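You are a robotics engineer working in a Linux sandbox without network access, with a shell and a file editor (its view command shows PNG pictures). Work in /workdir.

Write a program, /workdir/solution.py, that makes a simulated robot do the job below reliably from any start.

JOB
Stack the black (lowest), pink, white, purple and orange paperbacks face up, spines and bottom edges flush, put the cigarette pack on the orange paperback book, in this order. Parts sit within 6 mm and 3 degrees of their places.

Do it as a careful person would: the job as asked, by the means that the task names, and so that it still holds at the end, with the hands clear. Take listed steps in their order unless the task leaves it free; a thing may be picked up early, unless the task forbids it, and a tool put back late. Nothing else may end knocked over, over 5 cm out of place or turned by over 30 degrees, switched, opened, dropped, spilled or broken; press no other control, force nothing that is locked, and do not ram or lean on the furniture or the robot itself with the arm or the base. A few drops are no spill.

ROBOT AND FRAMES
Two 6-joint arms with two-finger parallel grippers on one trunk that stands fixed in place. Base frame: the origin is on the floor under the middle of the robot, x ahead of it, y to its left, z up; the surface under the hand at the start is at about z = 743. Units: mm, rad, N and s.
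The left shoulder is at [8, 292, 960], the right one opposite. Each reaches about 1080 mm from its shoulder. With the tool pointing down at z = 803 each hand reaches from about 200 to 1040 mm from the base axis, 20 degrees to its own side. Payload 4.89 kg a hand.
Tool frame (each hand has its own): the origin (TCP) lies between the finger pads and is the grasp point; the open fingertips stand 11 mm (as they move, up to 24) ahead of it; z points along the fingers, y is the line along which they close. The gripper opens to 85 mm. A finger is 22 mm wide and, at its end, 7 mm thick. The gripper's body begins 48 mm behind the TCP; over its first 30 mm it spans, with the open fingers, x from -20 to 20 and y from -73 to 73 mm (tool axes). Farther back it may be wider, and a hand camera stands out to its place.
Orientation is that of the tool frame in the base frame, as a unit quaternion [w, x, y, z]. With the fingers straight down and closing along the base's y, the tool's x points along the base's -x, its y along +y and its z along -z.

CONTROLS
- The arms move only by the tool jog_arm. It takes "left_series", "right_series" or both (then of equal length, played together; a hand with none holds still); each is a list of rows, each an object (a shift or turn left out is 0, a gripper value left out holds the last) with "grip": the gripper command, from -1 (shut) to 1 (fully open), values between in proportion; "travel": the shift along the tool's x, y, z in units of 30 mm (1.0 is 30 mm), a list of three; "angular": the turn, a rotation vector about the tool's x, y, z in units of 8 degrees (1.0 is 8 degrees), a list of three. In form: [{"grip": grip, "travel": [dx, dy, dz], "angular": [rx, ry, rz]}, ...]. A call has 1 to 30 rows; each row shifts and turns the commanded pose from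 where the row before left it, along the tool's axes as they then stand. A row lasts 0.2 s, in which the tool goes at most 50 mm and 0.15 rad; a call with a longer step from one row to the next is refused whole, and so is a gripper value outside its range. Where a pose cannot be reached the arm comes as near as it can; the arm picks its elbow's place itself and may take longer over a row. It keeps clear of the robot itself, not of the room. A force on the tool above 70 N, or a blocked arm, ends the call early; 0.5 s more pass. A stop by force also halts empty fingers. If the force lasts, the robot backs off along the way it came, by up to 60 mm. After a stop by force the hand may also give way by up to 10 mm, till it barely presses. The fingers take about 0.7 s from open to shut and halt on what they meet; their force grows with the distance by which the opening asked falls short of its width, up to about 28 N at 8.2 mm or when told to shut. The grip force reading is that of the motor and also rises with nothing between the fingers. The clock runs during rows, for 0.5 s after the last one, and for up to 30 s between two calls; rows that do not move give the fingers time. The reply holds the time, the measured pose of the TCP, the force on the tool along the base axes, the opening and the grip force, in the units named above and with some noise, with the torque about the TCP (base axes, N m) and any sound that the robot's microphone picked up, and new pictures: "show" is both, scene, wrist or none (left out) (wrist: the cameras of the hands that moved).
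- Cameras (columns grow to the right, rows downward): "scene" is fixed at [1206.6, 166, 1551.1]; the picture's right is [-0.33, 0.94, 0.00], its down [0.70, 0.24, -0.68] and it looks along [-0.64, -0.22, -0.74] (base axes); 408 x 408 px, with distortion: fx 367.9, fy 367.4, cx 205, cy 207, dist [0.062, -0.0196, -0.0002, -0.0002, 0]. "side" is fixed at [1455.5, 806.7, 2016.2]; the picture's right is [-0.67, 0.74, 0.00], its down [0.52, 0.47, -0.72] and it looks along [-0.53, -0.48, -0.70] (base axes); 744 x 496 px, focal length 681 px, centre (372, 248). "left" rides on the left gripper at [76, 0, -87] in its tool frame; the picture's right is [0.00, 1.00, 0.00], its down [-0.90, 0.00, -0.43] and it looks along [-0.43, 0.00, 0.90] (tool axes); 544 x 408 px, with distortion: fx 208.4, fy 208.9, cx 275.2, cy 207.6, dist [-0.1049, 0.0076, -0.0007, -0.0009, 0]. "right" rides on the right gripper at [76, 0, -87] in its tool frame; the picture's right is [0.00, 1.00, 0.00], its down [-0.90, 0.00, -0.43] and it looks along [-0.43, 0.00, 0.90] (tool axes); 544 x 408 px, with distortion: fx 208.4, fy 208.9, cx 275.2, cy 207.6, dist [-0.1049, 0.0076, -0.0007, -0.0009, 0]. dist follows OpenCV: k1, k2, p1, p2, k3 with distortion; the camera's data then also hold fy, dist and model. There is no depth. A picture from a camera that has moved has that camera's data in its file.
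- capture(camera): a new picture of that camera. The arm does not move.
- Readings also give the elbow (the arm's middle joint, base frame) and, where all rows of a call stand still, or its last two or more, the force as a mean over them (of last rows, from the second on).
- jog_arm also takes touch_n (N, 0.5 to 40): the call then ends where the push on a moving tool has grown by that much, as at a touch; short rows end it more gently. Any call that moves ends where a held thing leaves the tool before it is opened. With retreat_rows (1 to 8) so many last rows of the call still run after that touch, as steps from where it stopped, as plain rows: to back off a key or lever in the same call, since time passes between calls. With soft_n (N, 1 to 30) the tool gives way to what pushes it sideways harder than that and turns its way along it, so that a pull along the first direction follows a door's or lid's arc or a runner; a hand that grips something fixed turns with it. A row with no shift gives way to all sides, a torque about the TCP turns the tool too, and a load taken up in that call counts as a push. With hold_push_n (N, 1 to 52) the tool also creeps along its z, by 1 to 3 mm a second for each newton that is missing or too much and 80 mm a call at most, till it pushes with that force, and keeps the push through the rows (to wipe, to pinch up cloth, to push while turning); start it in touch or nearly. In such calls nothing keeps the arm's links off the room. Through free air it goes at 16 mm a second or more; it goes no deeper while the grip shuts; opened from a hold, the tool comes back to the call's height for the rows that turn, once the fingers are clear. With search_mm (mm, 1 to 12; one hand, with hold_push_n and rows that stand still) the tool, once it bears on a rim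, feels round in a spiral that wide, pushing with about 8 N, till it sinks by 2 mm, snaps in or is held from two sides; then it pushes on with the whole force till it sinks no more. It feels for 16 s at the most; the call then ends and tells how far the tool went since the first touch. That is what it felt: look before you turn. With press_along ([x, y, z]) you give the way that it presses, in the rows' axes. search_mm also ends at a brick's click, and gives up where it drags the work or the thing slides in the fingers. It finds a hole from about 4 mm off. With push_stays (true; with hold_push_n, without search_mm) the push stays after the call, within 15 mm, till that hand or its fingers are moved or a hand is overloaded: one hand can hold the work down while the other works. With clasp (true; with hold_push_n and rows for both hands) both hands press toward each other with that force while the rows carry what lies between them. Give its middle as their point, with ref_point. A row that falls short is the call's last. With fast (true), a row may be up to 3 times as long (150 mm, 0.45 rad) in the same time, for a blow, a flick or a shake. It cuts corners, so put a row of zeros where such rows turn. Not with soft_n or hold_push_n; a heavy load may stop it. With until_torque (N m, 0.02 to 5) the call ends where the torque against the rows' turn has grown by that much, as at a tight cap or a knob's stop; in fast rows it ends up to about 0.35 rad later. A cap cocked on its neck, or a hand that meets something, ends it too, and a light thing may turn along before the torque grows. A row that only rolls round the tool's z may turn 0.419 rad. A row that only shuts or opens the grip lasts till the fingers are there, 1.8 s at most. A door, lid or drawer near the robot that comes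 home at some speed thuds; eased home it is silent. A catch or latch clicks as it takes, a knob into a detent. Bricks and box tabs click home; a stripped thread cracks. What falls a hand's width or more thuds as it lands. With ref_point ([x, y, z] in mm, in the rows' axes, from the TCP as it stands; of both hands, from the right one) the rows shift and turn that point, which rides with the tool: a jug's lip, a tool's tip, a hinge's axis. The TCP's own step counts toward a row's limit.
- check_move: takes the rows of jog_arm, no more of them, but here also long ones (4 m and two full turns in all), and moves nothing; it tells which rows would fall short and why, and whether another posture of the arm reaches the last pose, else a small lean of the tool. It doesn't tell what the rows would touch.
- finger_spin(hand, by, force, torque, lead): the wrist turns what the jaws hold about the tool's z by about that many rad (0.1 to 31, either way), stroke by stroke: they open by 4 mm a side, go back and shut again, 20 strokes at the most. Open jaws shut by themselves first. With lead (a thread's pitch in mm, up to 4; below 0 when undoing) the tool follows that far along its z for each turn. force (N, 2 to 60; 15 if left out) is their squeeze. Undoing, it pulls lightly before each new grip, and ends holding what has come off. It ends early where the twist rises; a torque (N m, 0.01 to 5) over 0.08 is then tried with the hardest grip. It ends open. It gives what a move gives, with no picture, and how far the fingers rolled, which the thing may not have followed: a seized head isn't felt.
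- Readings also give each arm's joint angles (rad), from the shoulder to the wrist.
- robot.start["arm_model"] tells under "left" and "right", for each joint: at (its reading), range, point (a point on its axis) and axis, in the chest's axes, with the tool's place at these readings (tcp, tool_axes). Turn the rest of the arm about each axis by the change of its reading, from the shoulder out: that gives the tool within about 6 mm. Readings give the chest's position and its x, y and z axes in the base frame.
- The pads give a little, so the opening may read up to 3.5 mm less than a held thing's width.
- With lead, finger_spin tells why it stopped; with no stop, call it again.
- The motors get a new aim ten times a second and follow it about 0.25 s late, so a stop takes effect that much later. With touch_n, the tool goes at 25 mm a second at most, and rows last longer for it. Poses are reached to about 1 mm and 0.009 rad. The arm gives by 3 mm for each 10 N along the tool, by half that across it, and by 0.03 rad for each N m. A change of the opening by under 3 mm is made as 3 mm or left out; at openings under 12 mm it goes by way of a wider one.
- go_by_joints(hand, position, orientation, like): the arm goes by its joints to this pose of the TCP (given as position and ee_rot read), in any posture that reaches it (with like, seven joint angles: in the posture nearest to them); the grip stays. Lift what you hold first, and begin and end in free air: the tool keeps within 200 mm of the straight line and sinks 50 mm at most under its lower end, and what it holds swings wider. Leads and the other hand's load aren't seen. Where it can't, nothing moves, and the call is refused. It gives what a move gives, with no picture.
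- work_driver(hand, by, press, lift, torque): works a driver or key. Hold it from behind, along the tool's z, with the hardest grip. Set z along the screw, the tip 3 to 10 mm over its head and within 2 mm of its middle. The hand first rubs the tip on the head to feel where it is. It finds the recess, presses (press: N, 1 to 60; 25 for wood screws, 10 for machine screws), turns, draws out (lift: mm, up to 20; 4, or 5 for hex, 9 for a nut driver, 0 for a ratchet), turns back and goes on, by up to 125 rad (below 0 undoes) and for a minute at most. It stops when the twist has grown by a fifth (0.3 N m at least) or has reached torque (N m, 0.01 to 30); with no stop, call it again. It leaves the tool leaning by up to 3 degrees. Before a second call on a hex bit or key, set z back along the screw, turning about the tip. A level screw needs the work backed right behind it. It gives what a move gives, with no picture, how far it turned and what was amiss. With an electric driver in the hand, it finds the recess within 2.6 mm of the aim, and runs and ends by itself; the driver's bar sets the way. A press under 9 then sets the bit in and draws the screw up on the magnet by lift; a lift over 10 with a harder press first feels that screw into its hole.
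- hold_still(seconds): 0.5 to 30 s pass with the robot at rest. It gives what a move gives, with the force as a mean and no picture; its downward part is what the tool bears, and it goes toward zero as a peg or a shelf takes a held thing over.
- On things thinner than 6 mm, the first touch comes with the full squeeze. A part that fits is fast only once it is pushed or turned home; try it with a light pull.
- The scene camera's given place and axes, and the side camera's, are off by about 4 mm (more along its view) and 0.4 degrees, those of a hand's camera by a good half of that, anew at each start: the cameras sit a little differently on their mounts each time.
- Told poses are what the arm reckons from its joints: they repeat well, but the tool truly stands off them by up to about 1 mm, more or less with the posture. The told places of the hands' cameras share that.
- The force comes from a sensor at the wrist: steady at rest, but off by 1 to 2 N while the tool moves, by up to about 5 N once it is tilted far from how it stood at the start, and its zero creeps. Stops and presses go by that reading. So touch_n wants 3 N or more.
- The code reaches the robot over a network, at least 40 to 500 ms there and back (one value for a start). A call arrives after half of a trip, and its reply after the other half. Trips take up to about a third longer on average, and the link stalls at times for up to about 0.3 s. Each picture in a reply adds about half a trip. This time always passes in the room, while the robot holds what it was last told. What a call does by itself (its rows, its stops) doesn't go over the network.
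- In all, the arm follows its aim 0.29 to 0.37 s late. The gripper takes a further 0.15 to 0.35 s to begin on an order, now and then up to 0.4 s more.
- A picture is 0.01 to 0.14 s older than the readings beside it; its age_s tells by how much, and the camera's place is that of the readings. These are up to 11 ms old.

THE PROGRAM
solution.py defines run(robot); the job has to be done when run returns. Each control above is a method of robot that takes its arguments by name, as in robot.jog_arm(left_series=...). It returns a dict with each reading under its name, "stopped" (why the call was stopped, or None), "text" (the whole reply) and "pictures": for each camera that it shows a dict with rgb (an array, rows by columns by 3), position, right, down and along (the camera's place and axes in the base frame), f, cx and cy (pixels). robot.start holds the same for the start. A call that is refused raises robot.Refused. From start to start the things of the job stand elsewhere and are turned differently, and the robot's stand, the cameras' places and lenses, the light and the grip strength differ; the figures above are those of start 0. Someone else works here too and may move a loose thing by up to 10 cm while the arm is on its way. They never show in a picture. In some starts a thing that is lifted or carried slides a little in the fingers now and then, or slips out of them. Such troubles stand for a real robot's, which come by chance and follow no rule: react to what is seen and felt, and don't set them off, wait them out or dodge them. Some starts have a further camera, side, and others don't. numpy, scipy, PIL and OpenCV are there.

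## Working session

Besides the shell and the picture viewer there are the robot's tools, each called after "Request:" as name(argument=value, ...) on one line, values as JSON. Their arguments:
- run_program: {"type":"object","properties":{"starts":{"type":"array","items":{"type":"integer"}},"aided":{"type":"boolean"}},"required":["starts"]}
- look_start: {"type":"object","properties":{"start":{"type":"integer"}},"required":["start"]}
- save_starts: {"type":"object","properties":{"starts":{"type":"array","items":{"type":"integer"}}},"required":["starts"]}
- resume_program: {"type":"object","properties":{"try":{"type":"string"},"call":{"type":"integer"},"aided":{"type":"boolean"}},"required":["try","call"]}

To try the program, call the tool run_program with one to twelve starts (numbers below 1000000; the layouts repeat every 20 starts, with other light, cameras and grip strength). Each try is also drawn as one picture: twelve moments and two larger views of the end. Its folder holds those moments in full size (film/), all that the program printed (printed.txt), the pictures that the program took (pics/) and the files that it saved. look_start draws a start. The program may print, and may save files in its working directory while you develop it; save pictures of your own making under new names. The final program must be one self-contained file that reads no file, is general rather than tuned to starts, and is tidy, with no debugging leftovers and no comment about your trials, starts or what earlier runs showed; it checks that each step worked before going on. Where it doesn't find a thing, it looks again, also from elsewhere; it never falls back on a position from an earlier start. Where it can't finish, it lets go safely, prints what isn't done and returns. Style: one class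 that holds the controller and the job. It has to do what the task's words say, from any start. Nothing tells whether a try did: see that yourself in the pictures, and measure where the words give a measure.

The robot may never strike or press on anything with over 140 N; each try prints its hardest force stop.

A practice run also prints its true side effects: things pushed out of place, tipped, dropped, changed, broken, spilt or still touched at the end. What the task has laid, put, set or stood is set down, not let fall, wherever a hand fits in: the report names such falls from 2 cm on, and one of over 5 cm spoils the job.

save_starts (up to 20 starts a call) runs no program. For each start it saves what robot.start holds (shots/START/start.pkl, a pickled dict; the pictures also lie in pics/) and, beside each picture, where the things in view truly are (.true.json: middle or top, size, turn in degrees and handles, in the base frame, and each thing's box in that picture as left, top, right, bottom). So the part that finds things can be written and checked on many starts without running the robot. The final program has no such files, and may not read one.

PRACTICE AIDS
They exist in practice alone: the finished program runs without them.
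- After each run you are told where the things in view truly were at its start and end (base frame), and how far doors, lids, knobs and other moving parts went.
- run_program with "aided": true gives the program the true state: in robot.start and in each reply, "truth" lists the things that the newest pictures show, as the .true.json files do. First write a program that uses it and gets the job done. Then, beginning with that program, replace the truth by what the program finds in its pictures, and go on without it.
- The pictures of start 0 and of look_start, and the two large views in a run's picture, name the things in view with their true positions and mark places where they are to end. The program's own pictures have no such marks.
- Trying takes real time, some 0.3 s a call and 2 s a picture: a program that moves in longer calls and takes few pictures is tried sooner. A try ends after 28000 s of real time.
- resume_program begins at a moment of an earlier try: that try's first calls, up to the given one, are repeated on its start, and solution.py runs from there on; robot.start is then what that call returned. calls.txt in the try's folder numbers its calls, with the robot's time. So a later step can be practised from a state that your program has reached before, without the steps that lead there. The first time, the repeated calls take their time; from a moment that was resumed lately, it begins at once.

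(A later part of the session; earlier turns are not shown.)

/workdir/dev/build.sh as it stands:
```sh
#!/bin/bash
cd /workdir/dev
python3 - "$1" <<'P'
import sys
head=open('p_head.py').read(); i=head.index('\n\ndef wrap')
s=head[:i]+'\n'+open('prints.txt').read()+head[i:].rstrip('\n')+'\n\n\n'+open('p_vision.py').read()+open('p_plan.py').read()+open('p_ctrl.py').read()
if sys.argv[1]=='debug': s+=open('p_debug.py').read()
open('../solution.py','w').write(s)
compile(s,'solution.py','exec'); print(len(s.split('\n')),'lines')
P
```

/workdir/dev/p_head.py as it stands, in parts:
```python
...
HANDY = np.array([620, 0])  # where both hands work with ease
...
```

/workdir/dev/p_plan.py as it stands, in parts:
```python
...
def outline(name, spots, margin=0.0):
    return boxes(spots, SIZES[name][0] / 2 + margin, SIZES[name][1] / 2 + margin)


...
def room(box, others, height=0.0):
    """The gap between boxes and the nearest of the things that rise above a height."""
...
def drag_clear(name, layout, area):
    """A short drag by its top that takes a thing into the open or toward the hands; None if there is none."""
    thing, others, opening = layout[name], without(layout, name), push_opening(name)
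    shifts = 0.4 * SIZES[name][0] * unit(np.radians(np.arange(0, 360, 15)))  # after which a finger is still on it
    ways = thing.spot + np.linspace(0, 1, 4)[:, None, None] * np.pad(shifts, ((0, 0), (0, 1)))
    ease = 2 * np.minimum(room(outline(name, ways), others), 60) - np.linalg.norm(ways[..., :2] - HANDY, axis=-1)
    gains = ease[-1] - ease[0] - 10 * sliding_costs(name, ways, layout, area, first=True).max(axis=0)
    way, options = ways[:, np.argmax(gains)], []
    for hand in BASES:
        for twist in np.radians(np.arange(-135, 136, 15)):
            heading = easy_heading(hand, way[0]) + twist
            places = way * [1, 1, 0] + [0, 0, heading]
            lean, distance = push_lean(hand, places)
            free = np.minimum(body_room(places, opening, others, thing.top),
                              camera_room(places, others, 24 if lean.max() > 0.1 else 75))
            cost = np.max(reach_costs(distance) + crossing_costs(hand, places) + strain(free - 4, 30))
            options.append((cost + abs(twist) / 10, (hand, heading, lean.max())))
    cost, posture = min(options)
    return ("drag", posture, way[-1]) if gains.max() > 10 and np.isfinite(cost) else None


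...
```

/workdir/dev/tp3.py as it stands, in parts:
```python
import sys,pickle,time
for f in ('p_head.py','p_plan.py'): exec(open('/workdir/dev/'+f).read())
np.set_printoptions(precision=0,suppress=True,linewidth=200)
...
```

Request:
run_program(starts=[506,513,502,500], aided=true)

```text
start 506: the program ran to its end; ended at 140 s after 88 calls; force stops 0; side effects: none; picture: runs/033_start506/film.png
truly, at the start (base frame, mm): black paperback book middle [753.0, -227.0, 755.0], turned 92.0 degrees; pale pink paperback book middle [701.0, -129.0, 745.0], turned 142.0 degrees; white paperback book middle [604.0, 11.0, 746.0], turned 153.0 degrees; purple paperback book middle [702.0, 221.0, 748.0], turned 91.0 degrees; orange paperback book middle [810.0, 433.0, 747.0], turned -6.0 degrees; cigarette pack middle [971.0, 129.0, 753.0], turned 32.0 degrees; cover of the black paperback book middle [754.0, -227.0, 771.0], turned to -0.0 degrees (shut 0.0, open 180.0); front half of the black paperback book middle [754.0, -227.0, 765.0], turned to -0.0 degrees (shut 0.0, open 180.0); cover of the orange paperback book middle [810.0, 433.0, 758.0], turned to -0.0 degrees (shut 0.0, open 180.0); front half of the orange paperback book middle [810.0, 433.0, 754.0], turned to -0.0 degrees (shut 0.0, open 180.0); cover of the purple paperback book middle [702.0, 221.0, 762.0], turned to -0.0 degrees (shut 0.0, open 180.0); cover of the pale pink paperback book middle [701.0, -129.0, 751.0], turned to -0.0 degrees (shut 0.0, open 180.0); front half of the pale pink paperback book middle [701.0, -129.0, 749.0], turned to -0.0 degrees (shut 0.0, open 180.0); front half of the purple paperback book middle [702.0, 221.0, 757.0], turned to -0.0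 degrees (shut 0.0, open 180.0); cover of the white paperback book middle [604.0, 11.0, 754.0], turned to -0.0 degrees (shut 0.0, open 180.0); front half of the white paperback book middle [604.0, 11.0, 751.0], turned to -0.0 degrees (shut 0.0, open 180.0)
truly, at the end (base frame, mm): black paperback book middle [717.0, -281.0, 755.0], turned 92.0 degrees; pale pink paperback book middle [701.0, -130.0, 745.0], turned 142.0 degrees; white paperback book middle [604.0, 11.0, 746.0], turned 153.0 degrees; purple paperback book middle [702.0, 221.0, 748.0], turned 91.0 degrees; orange paperback book middle [810.0, 433.0, 747.0], turned -6.0 degrees; cigarette pack middle [933.0, 119.0, 753.0], turned 30.0 degrees; cover of the black paperback book middle [717.0, -282.0, 770.0], turned to -0.0 degrees (shut 0.0, open 180.0); front half of the black paperback book middle [717.0, -282.0, 765.0], turned to -0.0 degrees (shut 0.0, open 180.0); cover of the pale pink paperback book middle [701.0, -130.0, 751.0], turned to -0.0 degrees (shut 0.0, open 180.0); front half of the pale pink paperback book middle [701.0, -130.0, 749.0], turned to -0.0 degrees (shut 0.0, open 180.0); cover of the white paperback book middle [604.0, 11.0, 754.0], turned to -0.0 degrees (shut 0.0, open 180.0); front half of the white paperback book middle [604.0, 11.0, 751.0], turned to -0.0 degrees (shut 0.0, open 180.0); cover of the purple paperback book middle [702.0, 221.0, 762.0], turned to -0.0 degrees (shut 0.0, open 180.0); front half of the purple paperback book middle [702.0, 221.0, 757.0], turned to -0.0 degrees (shut 0.0, open 180.0); cover of the orange paperback book middle [810.0, 433.0, 758.0], turned to -0.0 degrees (shut 0.0, open 180.0); front half of the orange paperback book middle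 [810.0, 433.0, 754.0], turned to -0.0 degrees (shut 0.0, open 180.0)
truly, parts that move: cover of the black paperback book turns from 0 (shut) to 180 (open) degrees: -0 at the start, -0 to -0 on the way, -0 at the end; front half of the black paperback book turns from 0 (shut) to 180 (open) degrees: -0 at the start, -0 to -0 on the way, -0 at the end; cover of the orange paperback book turns from 0 (shut) to 180 (open) degrees: -0 at the start, -0 to -0 on the way, -0 at the end; front half of the orange paperback book turns from 0 (shut) to 180 (open) degrees: -0 at the start, -0 to -0 on the way, -0 at the end; cover of the purple paperback book turns from 0 (shut) to 180 (open) degrees: -0 at the start, -0 to -0 on the way, -0 at the end; cover of the pale pink paperback book turns from 0 (shut) to 180 (open) degrees: -0 at the start, -0 to -0 on the way, -0 at the end; front half of the pale pink paperback book turns from 0 (shut) to 180 (open) degrees: -0 at the start, -0 to -0 on the way, -0 at the end; front half of the purple paperback book turns from 0 (shut) to 180 (open) degrees: -0 at the start, -0 to -0 on the way, -0 at the end
pack left hd 172 lean 22 asked [-18.  -5.] got [-11.  -4.] turn -1
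pack left hd 172 lean 19 asked [-18.  -5.] got [-13.  -3.] turn -1
pack left hd 171 lean 16 asked [-18.  -5.] got [-13.  -4.] turn -1
black right hd 186 lean 0 asked [-14. -54.] got [ -1. -13.] turn -0
black right hd 185 lean 0 asked [-40. -40.] got [-35. -42.] turn 0

start 513: the program ran to its end; ended at 162 s after 78 calls; force stops 0; side effects: none; picture: runs/033_start513/film.png
truly, at the start (base frame, mm): black paperback book middle [824.0, -321.0, 755.0], turned 102.0 degrees; pale pink paperback book middle [756.0, -234.0, 745.0], turned 152.0 degrees; white paperback book middle [563.0, -90.0, 746.0], turned 149.0 degrees; purple paperback book middle [774.0, 79.0, 748.0], turned 177.0 degrees; orange paperback book middle [754.0, 348.0, 747.0], turned -102.0 degrees; cigarette pack middle [956.0, 62.0, 753.0], turned 115.0 degrees; cover of the orange paperback book middle [754.0, 348.0, 758.0], turned to -0.0 degrees (shut 0.0, open 180.0); front half of the orange paperback book middle [754.0, 348.0, 754.0], turned to -0.0 degrees (shut 0.0, open 180.0); cover of the purple paperback book middle [774.0, 79.0, 762.0], turned to -0.0 degrees (shut 0.0, open 180.0); front half of the purple paperback book middle [774.0, 79.0, 757.0], turned to -0.0 degrees (shut 0.0, open 180.0); cover of the white paperback book middle [563.0, -90.0, 754.0], turned to -0.0 degrees (shut 0.0, open 180.0); front half of the white paperback book middle [563.0, -90.0, 751.0], turned to -0.0 degrees (shut 0.0, open 180.0); cover of the pale pink paperback book middle [756.0, -234.0, 751.0], turned to -0.0 degrees (shut 0.0, open 180.0); front half of the pale pink paperback book middle [756.0, -234.0, 749.0], turned to -0.0 degrees (shut 0.0, open 180.0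); cover of the black paperback book middle [825.0, -322.0, 771.0], turned to -0.0 degrees (shut 0.0, open 180.0); front half of the black paperback book middle [825.0, -321.0, 765.0], turned to -0.0 degrees (shut 0.0, open 180.0)
truly, at the end (base frame, mm): black paperback book middle [876.0, -361.0, 753.0], turned 102.0 degrees; pale pink paperback book middle [757.0, -235.0, 745.0], turned 152.0 degrees; white paperback book middle [563.0, -90.0, 746.0], turned 149.0 degrees; purple paperback book middle [774.0, 79.0, 748.0], turned 177.0 degrees; orange paperback book middle [754.0, 348.0, 747.0], turned -102.0 degrees; cigarette pack middle [951.0, 42.0, 753.0], turned 116.0 degrees; cover of the black paperback book middle [876.0, -361.0, 768.0], turned to -0.0 degrees (shut 0.0, open 180.0); front half of the black paperback book middle [876.0, -361.0, 763.0], turned to -0.0 degrees (shut 0.0, open 180.0); cover of the pale pink paperback book middle [757.0, -235.0, 751.0], turned to -0.0 degrees (shut 0.0, open 180.0); front half of the pale pink paperback book middle [757.0, -235.0, 749.0], turned to -0.0 degrees (shut 0.0, open 180.0); cover of the orange paperback book middle [754.0, 348.0, 758.0], turned to -0.0 degrees (shut 0.0, open 180.0); front half of the orange paperback book middle [754.0, 348.0, 754.0], turned to -0.0 degrees (shut 0.0, open 180.0); wooden book rack middle [655.0, 660.0, 808.0], turned -180.0 degrees; cigarette pack lid middle [914.0, 23.0, 756.0], turned to -0.0 degrees (shut 0.0, open 150.0); cover of the white paperback book middle [563.0, -90.0, 754.0], turned to -0.0 degrees (shut 0.0, open 180.0); front half of the white paperback book middle [563.0, -90.0, 751.0], turned to -0.0 degrees (shut 0.0, open 180.0)
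truly, parts that move: cover of the orange paperback book turns from 0 (shut) to 180 (open) degrees: -0 at the start, -0 to -0 on the way, -0 at the end; front half of the orange paperback book turns from 0 (shut) to 180 (open) degrees: -0 at the start, -0 to -0 on the way, -0 at the end; cover of the purple paperback book turns from 0 (shut) to 180 (open) degrees: -0 at the start, -0 to -0 on the way, -0 at the end; front half of the purple paperback book turns from 0 (shut) to 180 (open) degrees: -0 at the start, -0 to -0 on the way, -0 at the end; cover of the white paperback book turns from 0 (shut) to 180 (open) degrees: -0 at the start, -0 to -0 on the way, -0 at the end; front half of the white paperback book turns from 0 (shut) to 180 (open) degrees: -0 at the start, -0 to -0 on the way, -0 at the end; cover of the pale pink paperback book turns from 0 (shut) to 180 (open) degrees: -0 at the start, -0 to -0 on the way, -0 at the end; front half of the pale pink paperback book turns from 0 (shut) to 180 (open) degrees: -0 at the start, -0 to -0 on the way, -0 at the end
pack left hd 168 lean 25 asked [ -9. -16.] got [ -1. -10.] turn -0
pack left hd 167 lean 25 asked [ -9. -16.] got [ -2. -10.] turn 1
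pack none
black right hd 178 lean 0 asked [  0. -56.] got [  2. -50.] turn -0
black right hd 174 lean 0 asked [54. 14.] got [50. 11.] turn -0

start 502: the program ran to its end; ended at 139 s after 83 calls; force stops 0; side effects: none; picture: runs/033_start502/film.png
truly, at the start (base frame, mm): black paperback book middle [729.0, -242.0, 755.0], turned 108.0 degrees; pale pink paperback book middle [652.0, -163.0, 745.0], turned 158.0 degrees; white paperback book middle [463.0, -63.0, 746.0], turned 165.0 degrees; purple paperback book middle [651.0, 176.0, 748.0], turned 78.0 degrees; orange paperback book middle [580.0, 413.0, 747.0], turned -144.0 degrees; cigarette pack middle [870.0, 63.0, 753.0], turned 149.0 degrees; cover of the purple paperback book middle [651.0, 176.0, 762.0], turned to -0.0 degrees (shut 0.0, open 180.0); front half of the purple paperback book middle [651.0, 176.0, 757.0], turned to -0.0 degrees (shut 0.0, open 180.0); cover of the black paperback book middle [730.0, -242.0, 771.0], turned to -0.0 degrees (shut 0.0, open 180.0); front half of the black paperback book middle [730.0, -242.0, 765.0], turned to -0.0 degrees (shut 0.0, open 180.0); cover of the pale pink paperback book middle [652.0, -163.0, 751.0], turned to -0.0 degrees (shut 0.0, open 180.0); front half of the pale pink paperback book middle [652.0, -163.0, 749.0], turned to -0.0 degrees (shut 0.0, open 180.0); cover of the orange paperback book middle [580.0, 413.0, 758.0], turned to -0.0 degrees (shut 0.0, open 180.0); front half of the orange paperback book middle [580.0, 413.0, 754.0], turned to -0.0 degrees (shut 0.0, open 180.0); cover of the white paperback book middle [463.0, -63.0, 754.0], turned to -0.0 degrees (shut 0.0, open 180.0); front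 half of the white paperback book middle [463.0, -63.0, 751.0], turned to -0.0 degrees (shut 0.0, open 180.0)
truly, at the end (base frame, mm): black paperback book middle [771.0, -244.0, 754.0], turned 109.0 degrees; pale pink paperback book middle [653.0, -163.0, 745.0], turned 158.0 degrees; white paperback book middle [463.0, -63.0, 746.0], turned 165.0 degrees; purple paperback book middle [651.0, 176.0, 748.0], turned 78.0 degrees; orange paperback book middle [580.0, 413.0, 747.0], turned -144.0 degrees; cigarette pack middle [855.0, 61.0, 753.0], turned 150.0 degrees; cover of the black paperback book middle [771.0, -244.0, 769.0], turned to -0.0 degrees (shut 0.0, open 180.0); front half of the black paperback book middle [771.0, -244.0, 764.0], turned to -0.0 degrees (shut 0.0, open 180.0); cover of the pale pink paperback book middle [653.0, -163.0, 751.0], turned to -0.0 degrees (shut 0.0, open 180.0); front half of the pale pink paperback book middle [653.0, -163.0, 749.0], turned to -0.0 degrees (shut 0.0, open 180.0); cover of the orange paperback book middle [580.0, 413.0, 758.0], turned to -0.0 degrees (shut 0.0, open 180.0); front half of the orange paperback book middle [580.0, 413.0, 754.0], turned to -0.0 degrees (shut 0.0, open 180.0); cigarette pack lid middle [834.0, 25.0, 756.0], turned to -0.0 degrees (shut 0.0, open 150.0); cover of the purple paperback book middle [651.0, 176.0, 762.0], turned to -0.0 degrees (shut 0.0, open 180.0); front half of the purple paperback book middle [651.0, 176.0, 757.0], turned to -0.0 degrees (shut 0.0, open 180.0); cover of the white paperback book middle [463.0, -63.0, 754.0], turned to -0.0 degrees (shut 0.0, open 180.0)
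truly, parts that move: cover of the purple paperback book turns from 0 (shut) to 180 (open) degrees: -0 at the start, -0 to -0 on the way, -0 at the end; front half of the purple paperback book turns from 0 (shut) to 180 (open) degrees: -0 at the start, -0 to -0 on the way, -0 at the end; cover of the black paperback book turns from 0 (shut) to 180 (open) degrees: -0 at the start, -0 to -0 on the way, -0 at the end; front half of the black paperback book turns from 0 (shut) to 180 (open) degrees: -0 at the start, -0 to -0 on the way, -0 at the end; cover of the pale pink paperback book turns from 0 (shut) to 180 (open) degrees: -0 at the start, -0 to -0 on the way, -0 at the end; front half of the pale pink paperback book turns from 0 (shut) to 180 (open) degrees: -0 at the start, -0 to -0 on the way, -0 at the end; cover of the orange paperback book turns from 0 (shut) to 180 (open) degrees: -0 at the start, -0 to -0 on the way, -0 at the end; front half of the orange paperback book turns from 0 (shut) to 180 (open) degrees: -0 at the start, -0 to -0 on the way, -0 at the end
pack left hd 166 lean 4 asked [-18.  -5.] got [ 0. -0.] turn -0
pack left hd 166 lean 4 asked [-18.  -5.] got [-7. -1.] turn 1
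pack left hd 165 lean 2 asked [-18.  -5.] got [-8. -1.] turn -0
black right hd 185 lean 0 asked [56.  0.] got [21. -1.] turn 0
black right hd 185 lean 0 asked [56.  0.] got [22. -1.] turn 0

start 500: the program ran to its end; ended at 194 s after 86 calls; force stops 0; side effects: none; picture: runs/033_start500/film.png
truly, at the start (base frame, mm): black paperback book middle [627.0, -433.0, 755.0], turned 99.0 degrees; pale pink paperback book middle [563.0, -343.0, 745.0], turned 149.0 degrees; white paperback book middle [448.0, -193.0, 746.0], turned 167.0 degrees; purple paperback book middle [605.0, 34.0, 748.0], turned 92.0 degrees; orange paperback book middle [629.0, 217.0, 747.0], turned 67.0 degrees; cigarette pack middle [871.0, -117.0, 753.0], turned -128.0 degrees; cover of the purple paperback book middle [605.0, 34.0, 762.0], turned to -0.0 degrees (shut 0.0, open 180.0); front half of the purple paperback book middle [605.0, 34.0, 757.0], turned to -0.0 degrees (shut 0.0, open 180.0); cover of the orange paperback book middle [629.0, 217.0, 758.0], turned to -0.0 degrees (shut 0.0, open 180.0); front half of the orange paperback book middle [629.0, 217.0, 754.0], turned to -0.0 degrees (shut 0.0, open 180.0); cover of the pale pink paperback book middle [563.0, -343.0, 751.0], turned to -0.0 degrees (shut 0.0, open 180.0); front half of the pale pink paperback book middle [563.0, -343.0, 749.0], turned to -0.0 degrees (shut 0.0, open 180.0); cover of the black paperback book middle [628.0, -434.0, 771.0], turned to -0.0 degrees (shut 0.0, open 180.0); front half of the black paperback book middle [627.0, -433.0, 765.0], turned to -0.0 degrees (shut 0.0, open 180.0); cover of the white paperback book middle [448.0, -193.0, 754.0], turned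 to -0.0 degrees (shut 0.0, open 180.0); front half of the white paperback book middle [448.0, -193.0, 751.0], turned to -0.0 degrees (shut 0.0, open 180.0)
truly, at the end (base frame, mm): black paperback book middle [728.0, -440.0, 753.0], turned 98.0 degrees; pale pink paperback book middle [564.0, -343.0, 745.0], turned 149.0 degrees; white paperback book middle [448.0, -193.0, 746.0], turned 167.0 degrees; purple paperback book middle [605.0, 34.0, 748.0], turned 92.0 degrees; orange paperback book middle [629.0, 217.0, 747.0], turned 67.0 degrees; cigarette pack middle [832.0, -101.0, 753.0], turned -126.0 degrees; cover of the black paperback book middle [728.0, -440.0, 768.0], turned to -0.0 degrees (shut 0.0, open 180.0); front half of the black paperback book middle [728.0, -440.0, 763.0], turned to -0.0 degrees (shut 0.0, open 180.0); cover of the pale pink paperback book middle [564.0, -343.0, 751.0], turned to -0.0 degrees (shut 0.0, open 180.0); front half of the pale pink paperback book middle [564.0, -343.0, 749.0], turned to -0.0 degrees (shut 0.0, open 180.0); wooden book rack middle [505.0, 560.0, 808.0], turned -180.0 degrees; cover of the orange paperback book middle [629.0, 217.0, 758.0], turned to -0.0 degrees (shut 0.0, open 180.0); front half of the orange paperback book middle [629.0, 217.0, 754.0], turned to -0.0 degrees (shut 0.0, open 180.0); book middle [515.0, 635.0, 857.0], turned 90.0 degrees; cover of the yellow paperback book middle [752.0, 412.0, 775.0], turned to -0.0 degrees (shut 0.0, open 180.0); front half of the yellow paperback book middle [752.0, 412.0, 772.0], turned to -0.0 degrees (shut 0.0, open 180.0)
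truly, parts that move: cover of the purple paperback book turns from 0 (shut) to 180 (open) degrees: -0 at the start, -0 to -0 on the way, -0 at the end; front half of the purple paperback book turns from 0 (shut) to 180 (open) degrees: -0 at the start, -0 to -0 on the way, -0 at the end; cover of the orange paperback book turns from 0 (shut) to 180 (open) degrees: -0 at the start, -0 to -0 on the way, -0 at the end; front half of the orange paperback book turns from 0 (shut) to 180 (open) degrees: -0 at the start, -0 to -0 on the way, -0 at the end; cover of the pale pink paperback book turns from 0 (shut) to 180 (open) degrees: -0 at the start, -0 to -0 on the way, -0 at the end; front half of the pale pink paperback book turns from 0 (shut) to 180 (open) degrees: -0 at the start, -0 to -0 on the way, -0 at the end; cover of the black paperback book turns from 0 (shut) to 180 (open) degrees: -0 at the start, -0 to -0 on the way, -0 at the end; front half of the black paperback book turns from 0 (shut) to 180 (open) degrees: -0 at the start, -0 to -0 on the way, -0 at the end
pack right hd 190 lean 0 asked [-16.   9.] got [-13.   7.] turn 1
pack right hd 191 lean 0 asked [-16.   9.] got [-13.   5.] turn 1
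pack right hd 192 lean 0 asked [-16.   9.] got [-14.   7.] turn 0
black right hd 169 lean 0 asked [56.  0.] got [51. -2.] turn -0
black right hd 169 lean 0 asked [56.  0.] got [51. -4.] turn -1
```

```bash
cd /workdir/dev && python3 - <<'P'
s=open('p_plan.py').read()
old="""    ease = 2 * np.minimum(room(outline(name, ways), others), 60) - np.linalg.norm(ways[..., :2] - HANDY, axis=-1)
"""
new="""    fixed = {key: other for key, other in others.items() if other.fixed}
    ease = 2 * np.minimum(room(outline(name, ways), fixed), 60) - np.linalg.norm(ways[..., :2] - HANDY, axis=-1)
"""
assert old in s
s=s.replace(old,new)
s=s.replace('''"""A short drag by its top that takes a thing into the open or toward the hands; None if there is none."""''','''"""A short drag by its top that takes a thing away from fixed ones or toward the hands; None if there is none."""''')
open('p_plan.py','w').write(s)
P
bash build.sh final; export OMP_NUM_THREADS=1
(for s in 1 2 3 4; do WHO=black python3 tp3.py $s 6 9 13; done; for s in 1 2 3 4 5 6; do WHO=orange python3 tp3.py $s 2 11; done) > /tmp/a.txt 2>&1 &
(for s in 2 3 4; do WHO=pack python3 tp3.py $s 2 4 6 13 15; done; for s in 2 4 5 6; do WHO=orange python3 tp3.py $s 9 10 12 16; done) > /tmp/b.txt 2>&1 &
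wait; grep -c " OK " /tmp/a.txt /tmp/b.txt; grep -h "FAIL\|DRAG\|Error" /tmp/a.txt /tmp/b.txt | cut -c1-420
```

```text
1525 lines
Still running in the background as job /tmp/bash_jobs.1000/3acbd6d76081 (pid 9420).
```

```bash
J=/tmp/bash_jobs.1000/3acbd6d76081; for i in $(seq 55); do [ -f $J/rc ] && break; sleep 10; done; cat $J/rc; grep -c " OK " /tmp/a.txt /tmp/b.txt; grep -h "FAIL\|DRAG\|Error" /tmp/a.txt /tmp/b.txt | cut -c1-420; pgrep -af tp3.py; cd /workdir; tail -4 solution.py
```

```text
/tmp/a.txt:10
/tmp/b.txt:29
6 1 FAIL 29 568s/32s pa:li0[-23 -18   0] pa:li3[-28 186 -45] bl:ro1[147  28  34] <black moved [67. 66.] to rel [ 184. -125.  126.]> bl:DRAGr[-23  -6] bl:DRAGr[-29  -8] pi:ro1[25 41  6] pa:C0[780  80] pa:C0[780 100] pa:lo3[111  99  21] pa:C0[780  80] pa:lo3[ 94 151  26] pa:C0[780  80] pa:C0[780 100] pa:lo3[113  95  21] pa:C0[780  80] pa:lo3[102 162  28] pa:C0[780  80] pa:lo3[ 58  68 -21] pa:li1[-58 -47   0] pa:lo3[112
13 1 OK 18 167s/52s pu:lo0[ 61  -2 -14] pu:lo1[ 76 142 -24] bl:ro2[ 41 279 -41] <black moved [ 63. -39.] to rel [144.  22.  61.]> bl:DRAGr[-43  12] pi:ri2[-68  29   0] pi:C3(-28>44) bl:ri0[ -23 -257   62] bl:ri2[-128  119   41] site[ 733 -208  165] pi:S3(44>-14) wh:S3(-31>-14) pu:li3[-75 -70   0] pu:S3(-39>-14) or:li2[ -73 -159  -41] or:S3(37>-14) pa:li2[-33  70   0] pa:li3[-150  -73    0] pa:S1[ 753 -190]
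6 2 FAIL 29 412s/27s pa:li0[-26 -14   0] pa:li3[-36 184 -45] bl:ro1[146  33  34] <black moved [45. 87.] to rel [160. -99. 127.]> bl:DRAGr[-19 -19] pa:C0[780  40] pa:lo3[127 156 -48] pa:C0[780  40] pa:lo3[120 164  48] pa:C0[780  40] pa:lo3[129 159 -48] pa:C0[780  40] pa:lo3[119 168  48] pa:C0[780  40] pa:lo3[115 152 -45] pa:C0[780  40] pa:lo3[119 161  48] pa:C0[780  40] pa:lo3[131 159 -48] pa:C0[780  40] pa:lo3[121 16
6 3 OK 16 78s/28s pa:li0[-24 -14   0] pa:li3[-27 190 -45] bl:ro1[148  34  34] <black moved [48. 27.] to rel [ 166. -158.  127.]> bl:DRAGr[-37   0] pu:li3[-77   9   0] pi:C3(-37>-14) bl:ri3[-220  -70  -55] site[ 692 -235   70] pi:C3(-14>-29) pi:S0(60>-19) wh:S0(63>-19) pu:S0(1>-19) or:li1[ -60 -168  -26] or:S1(-31>70) pa:C0[760  60] pa:S1[ 709 -257]
6 4 FAIL 29 443s/24s pa:li0[-26 -16   0] pa:li3[-28 187 -45] bl:ro1[141  27  34] <black moved [32. 58.] to rel [ 142. -134.  127.]> pa:C0[780  40] pa:lo3[127 155 -48] pa:C0[780  40] pa:lo3[118 165  48] pa:C0[780  40] pa:lo3[127 159 -48] pa:C0[780  40] pa:lo3[121 163  48] pa:C0[780  40] pa:lo3[130 156 -48] pa:C0[780  40] pa:lo3[125 180  52] pa:C0[780  40] pa:lo3[129 157 -48] pa:C0[780  40] pa:lo3[123 167  48] pa:C0[78
2 3 OK 16 34s/8s bl:ro1[158  98  45] bl:ri3[-37 -95  15] bl:ro1[  9 109  15] site[ 859 -129  184] <pack moved [ 54. -12.] to rel [237.  94. 149.]> pi:S3(-22>4) wh:S3(-14>4) pu:C0(-12>29) pu:S3(-60>4) or:li2[-56 -51   0] or:S3(36>4) pa:DRAGl[-6 11] pa:DRAGl[-7 12] pa:DRAGl[-3  5] pa:lS0[ 26 -16   7] pa:li2[-160   15   38] pa:S1[ 872 -106]
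13 3 FAIL 15 89s/16s pu:lo0[ 62  -3 -14] <pack moved [ 77. -14.] to rel [244. 148. 115.]> pu:li1[ 75 166   0] bl:ro2[ 40 274 -41] pi:ri2[-67  24   0] pi:C3(-26>30) bl:ri0[ -35 -244   58] bl:ri2[-105  125   38] site[ 723 -166  157] pi:S3(30>-23) wh:S3(-31>-23) pu:li3[ -61 -140    0] pu:S3(-16>-23) or:li2[ -73 -157  -41] or:S3(36>-23) FAIL pack
2 4 FAIL 11 33s/9s bl:ro1[157  99  45] bl:ri3[-39 -98  15] bl:ri1[ 16 101  24] site[ 863 -139  191] <pack moved [ 71. -33.] to rel [254.  73. 149.]> pi:S3(-22>11) wh:S3(-14>11) pu:C0(-12>29) pu:S3(-60>11) or:li2[-53 -54   0] or:S3(36>11) FAIL pack
12 2 OK 12 27s/8s <orange moved [ 6. 82.] to rel [-97. 553. -17.]> pa:C1[ 600 -100] bl:ro1[177 240  72] site[ 834 -116  186] pi:S3(-16>5) wh:S3(-14>5) pu:C0(-12>45) pu:S3(-45>5) or:DRAGl[  0 -37] or:lo2[ 223 -168  -41] or:li1[-257  -38  -62] or:S3(59>5) pa:S1[846 -92]
12 6 OK 12 39s/11s pa:li3[-72 286 -72] bl:ro1[231 141   0] bl:ri2[-131  159   30] site[757 -55 144] <orange moved [-52.  74.] to rel [-155.  545.  -17.]> pi:S3(-16>-35) wh:S3(-14>-35) pu:S0(-12>54) or:DRAGl[  0 -39] or:lo2[131 -71 -21] or:C1(-38>45) or:S0(-45>54) pa:S0[782 -46]


def run(robot):
    BookStacker(robot).run()cat: /tmp/bash_jobs.1000/3acbd6d76081/rc: No such file or directory
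```

```bash
cd /workdir; ls dev; wc -l solution.py dev/p_*.py; cat /tmp/a.txt /tmp/b.txt | tail -40; cat dev/build.sh
```

```text
adj.json
base.py
both.sh
build.sh
df.py
df2.py
df3.py
df4.py
df5.py
dragstat.py
e1.py
e2.py
e3.py
e4.py
e5.py
e6.py
e7.py
exp_cig.py
exp_drag.py
exp_drag2.py
exp_side.py
geo.py
lay.py
lay2.py
layouts.pkl
m.png
m1.png
m_all.png
master.pkl
meas.py
mkexp.sh
mktpl.py
mktpl2.py
mont.py
o.png
ortho.py
ortho2.py
p_ctrl.py
p_ctrl_v1.py
p_ctrl_v2.py
p_ctrl_v3.py
p_ctrl_v4.py
p_ctrl_v5.py
p_ctrl_v6.py
p_debug.py
p_head.py
p_head_v4.py
p_head_v5.py
p_plan.py
p_plan_v2.py
p_plan_v3.py
p_plan_v4.py
p_plan_v5.py
p_vision.py
pack_tpl.py
pics.py
prints.txt
pushstat.py
rect.pkl
side_0.png
side_12.png
side_16.png
side_4.png
side_8.png
sol_022.py
sol_031.py
tc.py
tp.py
tp2.sh
tp3.py
tp3.sh
ts.py
tse.py
tsf.py
tsv.py
tt.py
tv.py
  1524 solution.py
   683 dev/p_ctrl.py
   568 dev/p_ctrl_v1.py
   597 dev/p_ctrl_v2.py
   624 dev/p_ctrl_v3.py
   626 dev/p_ctrl_v4.py
   656 dev/p_ctrl_v5.py
   660 dev/p_ctrl_v6.py
    98 dev/p_debug.py
    78 dev/p_head.py
    74 dev/p_head_v4.py
    75 dev/p_head_v5.py
   474 dev/p_plan.py
   289 dev/p_plan_v2.py
   383 dev/p_plan_v3.py
   442 dev/p_plan_v4.py
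   443 dev/p_plan_v5.py
   233 dev/p_vision.py
  8527 total
11 1 OK 12 54s/13s pa:C1[440  60] bl:ro1[219 156  65] <orange moved [ 88. -16.] to rel [-27. 453.  29.]> bl:ri2[-75  14  17] site[ 808 -197  184] pi:S3(-29>4) wh:ro0[ 59 -17   0] wh:S3(-22>4) pu:S3(36>4) or:li0[-109  -80   31] or:C0(-30>45) or:S3(-45>4) pa:S1[ 821 -174]
2 12.0
2 2 OK 12 43s/10s <pack moved [ 30. -66.] to rel [213.  40. 149.]> pa:lS1[ -9 267  65] bl:ro1[194 172  62] bl:ri2[-75   8  17] site[848 -62 188] pi:S3(-22>8) wh:S3(-14>8) pu:C0(-12>29) pu:S3(-60>8) or:li2[-52 -50   0] or:S3(36>8) pa:C0[700  60] pa:S1[859 -38]
4 2 OK 10 27s/9s pu:C1(-4>-45) bl:ro2[130 279 -45] site[ 725 -105   42] <pack moved [-8. 52.] to rel [ 210.  205. -158.]> pi:ro1[28 32 -6] pi:S0(40>-47) wh:ro0[106 -57 -28] wh:S0(40>-47) pu:S1(-45>42) or:S0(-18>-47) pa:S0[ 729 -131]
6 2 OK 19 110s/18s pa:li0[-26 -13   0] pa:li3[-33 186 -45] <pack moved [-64. -67.] to rel [ 61. 248. -13.]> bl:ro1[147  29  34] pu:li2[ -2  61 -14] pa:C0[680 160] pu:li3[-27   7   0] pi:ro1[56 53  0] pi:ro1[ 77 160  26] bl:ri3[-69 -55  21] bl:ri2[-126   88    0] site[ 706 -166  146] pi:S3(-12>-34) wh:S3(-26>-34) pu:lo1[ 55 -20  -9] pu:S0(-22>55) or:li1[   7 -301    0] or:C1(-6>45) or:S0(-45>55) pa:S1[ 731 -155]
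13 2 OK 13 53s/11s <pack moved [-56.  42.] to rel [111. 205. 115.]> pu:ro1[ -1  62 -14] pu:li3[-12 -29   0] pu:li2[-135   70  -21] bl:ro2[ 39 273 -41] bl:ri3[-72  53 -13] site[792   5  47] pi:ri3[ -89 -116  -34] pi:S0(28>-42) wh:S0(58>-42) pu:S0(52>-42) or:li2[ -10 -130   31] or:S1(-70>47) pa:S0[798 -21]
15 2 OK 16 81s/20s bl:ro1[125  45  31] wh:ri2[-56  22  14] pa:li3[-34  31  10] pu:lo3[102  17  15] <pack moved [89. -7.] to rel [232. 116.  51.]> pi:C3(-27>44) bl:ri2[-148   97   26] site[ 753 -125  159] pi:S3(44>-21) wh:S3(-11>-21) pu:li1[-282   16  -41] pu:S3(65>-21) or:li3[-13 -44   0] or:S3(-7>-21) pa:lS0[-51 -53 -11] pa:li3[-70  80   0] pa:S0[ 775 -109]
5 14.0
2 3 OK 16 34s/8s bl:ro1[158  98  45] bl:ri3[-37 -95  15] bl:ro1[  9 109  15] site[ 859 -129  184] <pack moved [ 54. -12.] to rel [237.  94. 149.]> pi:S3(-22>4) wh:S3(-14>4) pu:C0(-12>29) pu:S3(-60>4) or:li2[-56 -51   0] or:S3(36>4) pa:DRAGl[-6 11] pa:DRAGl[-7 12] pa:DRAGl[-3  5] pa:lS0[ 26 -16   7] pa:li2[-160   15   38] pa:S1[ 872 -106]
4 3 OK 11 22s/9s pu:C1(-4>-45) bl:ro2[128 278 -45] site[ 723 -106   43] <pack moved [58.  2.] to rel [ 275.  155. -158.]> pi:ri3[-87 -78 -28] pi:S0(20>-47) wh:ro0[105 -60 -28] wh:S0(39>-47) pu:S1(-45>42) or:S0(-18>-47) pa:ri2[-38 -24  10] pa:S1[ 727 -132]
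6 3 OK 14 43s/9s pa:li0[-27 -16   0] pa:li3[-24 186 -45] bl:ro1[145  30  34] pu:li3[-76   7   0] <pack moved [46. 50.] to rel [180. 361. -13.]> pi:C3(-37>0) bl:ri2[-151  126   28] site[748 -72 154] pi:S3(0>-26) wh:S3(-26>-26) pu:S0(0>63) or:li1[-123 -220  -62] or:C2(22>-29) or:S3(60>-26) pa:S0[771 -58]
13 3 FAIL 15 89s/16s pu:lo0[ 62  -3 -14] <pack moved [ 77. -14.] to rel [244. 148. 115.]> pu:li1[ 75 166   0] bl:ro2[ 40 274 -41] pi:ri2[-67  24   0] pi:C3(-26>30) bl:ri0[ -35 -244   58] bl:ri2[-105  125   38] site[ 723 -166  157] pi:S3(30>-23) wh:S3(-31>-23) pu:li3[ -61 -140    0] pu:S3(-16>-23) or:li2[ -73 -157  -41] or:S3(36>-23) FAIL pack
15 3 OK 17 106s/20s bl:ro1[125  44  31] wh:ri2[-51  27  14] pa:li3[-36  31  10] <pack moved [ 15. -59.] to rel [156.  65.  49.]> wh:lo3[-10 -61  14] pa:li3[-123   58   31] pu:lo3[89 13  0] pi:C3(-27>44) bl:ri2[-239  103   62] site[ 662 -120  195] pi:S3(44>14) wh:S3(0>14) pu:li1[-46  -5   6] pu:li1[-223   28  -32] pu:S3(65>14) or:li3[-12 -49   0] or:S3(-9>14) pa:S1[670 -94]
4 14.6
2 4 FAIL 11 33s/9s bl:ro1[157  99  45] bl:ri3[-39 -98  15] bl:ri1[ 16 101  24] site[ 863 -139  191] <pack moved [ 71. -33.] to rel [254.  73. 149.]> pi:S3(-22>11) wh:S3(-14>11) pu:C0(-12>29) pu:S3(-60>11) or:li2[-53 -54   0] or:S3(36>11) FAIL pack
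4 4 OK 10 28s/10s pu:C1(-4>-45) bl:ro2[129 280 -45] site[ 724 -104   43] pi:ro1[33 34 -6] <pack moved [19. 53.] to rel [ 236.  205. -158.]> pi:S0(40>-47) wh:ro0[102 -59 -28] wh:S0(39>-47) pu:S1(-45>42) or:S0(-18>-47) pa:S0[ 729 -131]
6 4 OK 15 49s/8s pa:li0[-27 -17   0] pa:li3[-32 191 -45] bl:ro1[145  29  34] pu:li3[-73   4 -11] <pack moved [-14. -70.] to rel [110. 246. -13.]> pa:lo3[ 37 146   0] pi:C3(-37>0) bl:ri2[-119  111   24] site[779 -87 150] pi:S3(0>-29) wh:S3(-26>-29) pu:S0(-9>60) or:li1[   2 -115   28] or:li0[-138  -90   38] or:S0(-31>60) pa:S0[803 -75]
13 4 OK 18 108s/15s pu:lo0[ 57  -4 -14] <pack moved [ 28. -96.] to rel [194.  66. 115.]> wh:ri2[-46  39   0] pu:ro1[ 8 40  0] wh:ro1[ 72  94 -28] wh:lo0[ 37 -62 -17] wh:li2[ 18 238 -34] bl:ri2[-171  252   45] bl:C3(-32>-29) site[579 -60 150] pi:ri2[-39  25  10] pi:S3(-17>-29) or:lo3[111 -35 -28] wh:S0(-20>60) pu:S3(-17>-29) or:li2[-154 -113  -28] or:S3(23>-29) pa:rS2[-118  152   28] pa:S0[603 -47]
15 4 OK 19 75s/15s bl:ro1[128  43  31] <pack moved [ 58. -72.] to rel [235.  21.  40.]> wh:ri2[-41  24   0] pa:rS3[-58 198 -48] pu:lo2[  2 -76 -17] ~or ~pa pu:lo0[ 91 222   0] pi:C3(-27>60) bl:ri2[-135   93   38] site[ 769 -131  171] pi:S3(60>-8) wh:S3(-25>-8) ~or pu:li2[ -61 -152    0] pu:C2(-15>-29) pu:S3(60>-8) or:li3[ -6 -43   0] or:S3(-6>-8) pa:S0[ 787 -111]
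4 14.6
9 2 OK 11 27s/8s bl:ro1[155  80  41] pi:ri3[ -36 -134   19] bl:ri2[-227  151    0] site[ 711 -133  146] <orange moved [ 87. -30.] to rel [  6. 449. 168.]> pi:ri2[-71  19   0] pi:S3(-5>-34) wh:S3(-31>-34) pu:S3(-78>-34) or:li3[-14 -46   0] or:S3(-11>-34) pa:S0[ 735 -123]
10 2 OK 12 39s/8s pu:C1(-6>-29) <orange moved [80.  8.] to rel [-37. 474. -90.]> bl:ro1[249 107  65] bl:ri2[-85  32  13] bl:C3(-13>44) site[600  59 225] pi:S3(-42>44) wh:S3(-26>44) pu:C1(-29>-45) pu:S2(44>-45) or:li2[ -7 -47   0] or:S2(-1>-45) pa:S0[595  85]
12 2 OK 12 27s/8s <orange moved [ 6. 82.] to rel [-97. 553. -17.]> pa:C1[ 600 -100] bl:ro1[177 240  72] site[ 834 -116  186] pi:S3(-16>5) wh:S3(-14>5) pu:C0(-12>45) pu:S3(-45>5) or:DRAGl[  0 -37] or:lo2[ 223 -168  -41] or:li1[-257  -38  -62] or:S3(59>5) pa:S1[846 -92]
16 2 OK 11 31s/7s bl:ro1[176  43  41] bl:ro1[12  7  0] bl:ri2[-14  24   0] bl:C0(42>45) site[681 -19 135] <orange moved [-52.  24.] to rel [-145.  488.  -85.]> pi:S3(-39>-45) wh:S0(49>45) pu:S0(-17>45) or:li2[ -82 -281  -43] or:S3(51>-45) pa:S1[708 -14]
4 11.5
9 4 OK 11 43s/11s <orange moved [-28.  45.] to rel [-109.  524.  168.]> wh:C3(-31>-45) bl:ri2[-123  289    0] bl:C3(-75>0) site[ 520 -179  180] pi:ro1[24 74 11] pi:S3(-14>0) wh:S3(-45>0) pu:S3(-78>0) or:lo0[151 -67 -38] or:S3(-49>0) pa:S0[ 535 -157]
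10 4 OK 11 31s/6s pu:C1(-6>-29) <orange moved [ 38. -77.] to rel [-79. 389. -90.]> bl:ro1[246 105  65] bl:ri2[-84  38  21] bl:C3(-5>44) site[599  39 225] pi:S3(-42>44) wh:S3(-26>44) pu:C1(-29>-45) pu:S2(44>-45) or:S2(0>-45) pa:S0[593  65]
12 4 OK 12 29s/7s pa:li3[-71 286 -72] bl:ro1[230 140   0] bl:ri2[-131  162   30] site[756 -54 144] <orange moved [ 26. -59.] to rel [-77. 412. -17.]> pi:S3(-16>-35) wh:S3(-14>-35) or:lo2[ 93 -16   0] or:li0[-127   59    0] pu:S0(-12>54) or:li1[ -10 -205   48] or:S0(-60>54) pa:S0[780 -45]
16 4 OK 11 28s/6s bl:ro1[170  40  41] bl:ri2[-8 13  0] bl:ri3[-26 -16   0] <orange moved [-52. -15.] to rel [-145.  449.  -85.]> bl:C0(40>45) site[680 -20 135] pi:S3(-39>-45) wh:S0(49>45) pu:S0(-17>45) or:C2(4>-29) or:S3(60>-45) pa:S1[706 -14]
4 11.25
9 5 OK 11 37s/10s bl:ro1[158  83  41] pi:ri3[ -37 -132   19] bl:ri2[-225  150    0] site[ 715 -132  147] <orange moved [-52. -46.] to rel [-133.  433.  168.]> pi:ri2[-72  19   0] pi:S3(-5>-33) wh:S3(-31>-33) pu:S3(-78>-33) or:li3[ -3 -28   0] or:S3(-11>-33) pa:S0[ 739 -121]
10 5 OK 12 34s/8s pu:C1(-6>-29) <orange moved [71.  3.] to rel [-46. 469. -90.]> bl:ro1[248 107  65] bl:ri2[-68  31  17] bl:C3(-9>44) site[599  60 225] pi:S3(-42>44) wh:S3(-26>44) pu:C1(-29>-45) pu:S2(44>-45) or:li2[ -2 -29   0] or:S2(0>-45) pa:S0[594  87]
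12 5 OK 11 29s/7s pa:li3[-72 286 -72] <orange moved [-3. 60.] to rel [-106.  531.  -17.]> bl:ro1[231 137   0] bl:ri2[-143  169   32] site[745 -49 146] pi:S3(-16>-34) wh:S3(-14>-34) pu:S0(-12>55) or:lo2[155 -87 -26] or:C1(-43>45) or:S0(-45>55) pa:S0[769 -39]
16 5 OK 12 45s/8s bl:ro1[172  41  41] <orange moved [-14.  84.] to rel [-107.  548.  -85.]> pi:C3(-39>-29) bl:ri2[-48  54 -17] bl:C0(24>-30) site[ 640 -219   60] pi:S0(60>-30) wh:S0(49>-30) pu:S0(-17>-30) or:li1[-40 -12   0] or:li2[  16 -102   24] or:S1(-60>59) pa:S1[ 652 -242]
4 11.5
9 6 OK 13 55s/13s bl:ro1[155  86  41] bl:ri3[-45 -93  15] bl:ri1[ 26 113  28] bl:ri1[-37 116  17] site[ 881 -144  205] <orange moved [ 56. -23.] to rel [-25. 456. 168.]> pi:ri2[-43  16   6] pi:S3(-18>24) wh:S3(-31>24) pu:S3(-78>24) or:li3[-19 -58   0] or:S3(-11>24) pa:C0[780  40] pa:S1[ 885 -117]
10 6 OK 11 46s/10s pu:C1(-6>-29) bl:ro1[249 107  65] <orange moved [-12. -53.] to rel [-129.  413.  -90.]> bl:ri2[-86  29  13] bl:C3(-13>44) site[600  59 225] pi:S3(-42>44) wh:S3(-26>44) pu:C1(-29>-45) pu:S2(44>-45) or:S2(0>-45) pa:S0[594  85]
12 6 OK 12 39s/11s pa:li3[-72 286 -72] bl:ro1[231 141   0] bl:ri2[-131  159   30] site[757 -55 144] <orange moved [-52.  74.] to rel [-155.  545.  -17.]> pi:S3(-16>-35) wh:S3(-14>-35) pu:S0(-12>54) or:DRAGl[  0 -39] or:lo2[131 -71 -21] or:C1(-38>45) or:S0(-45>54) pa:S0[782 -46]
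16 6 OK 11 47s/9s bl:ro1[168  37  41] <orange moved [51. -5.] to rel [-42. 459. -85.]> bl:ro1[ 30  31 -10] bl:ri2[-12  30   0] bl:C0(32>45) site[681 -20 135] pi:S3(-39>-45) wh:S0(49>45) pu:S0(-17>45) or:li2[  -5 -136  -31] or:S3(64>-45) pa:S1[707 -14]
4 11.75
#!/bin/bash
cd /workdir/dev
python3 - "$1" <<'P'
import sys
head=open('p_head.py').read(); i=head.index('\n\ndef wrap')
s=head[:i]+'\n'+open('prints.txt').read()+head[i:].rstrip('\n')+'\n\n\n'+open('p_vision.py').read()+open('p_plan.py').read()+open('p_ctrl.py').read()
if sys.argv[1]=='debug': s+=open('p_debug.py').read()
open('../solution.py','w').write(s)
compile(s,'solution.py','exec'); print(len(s.split('\n')),'lines')
P
```

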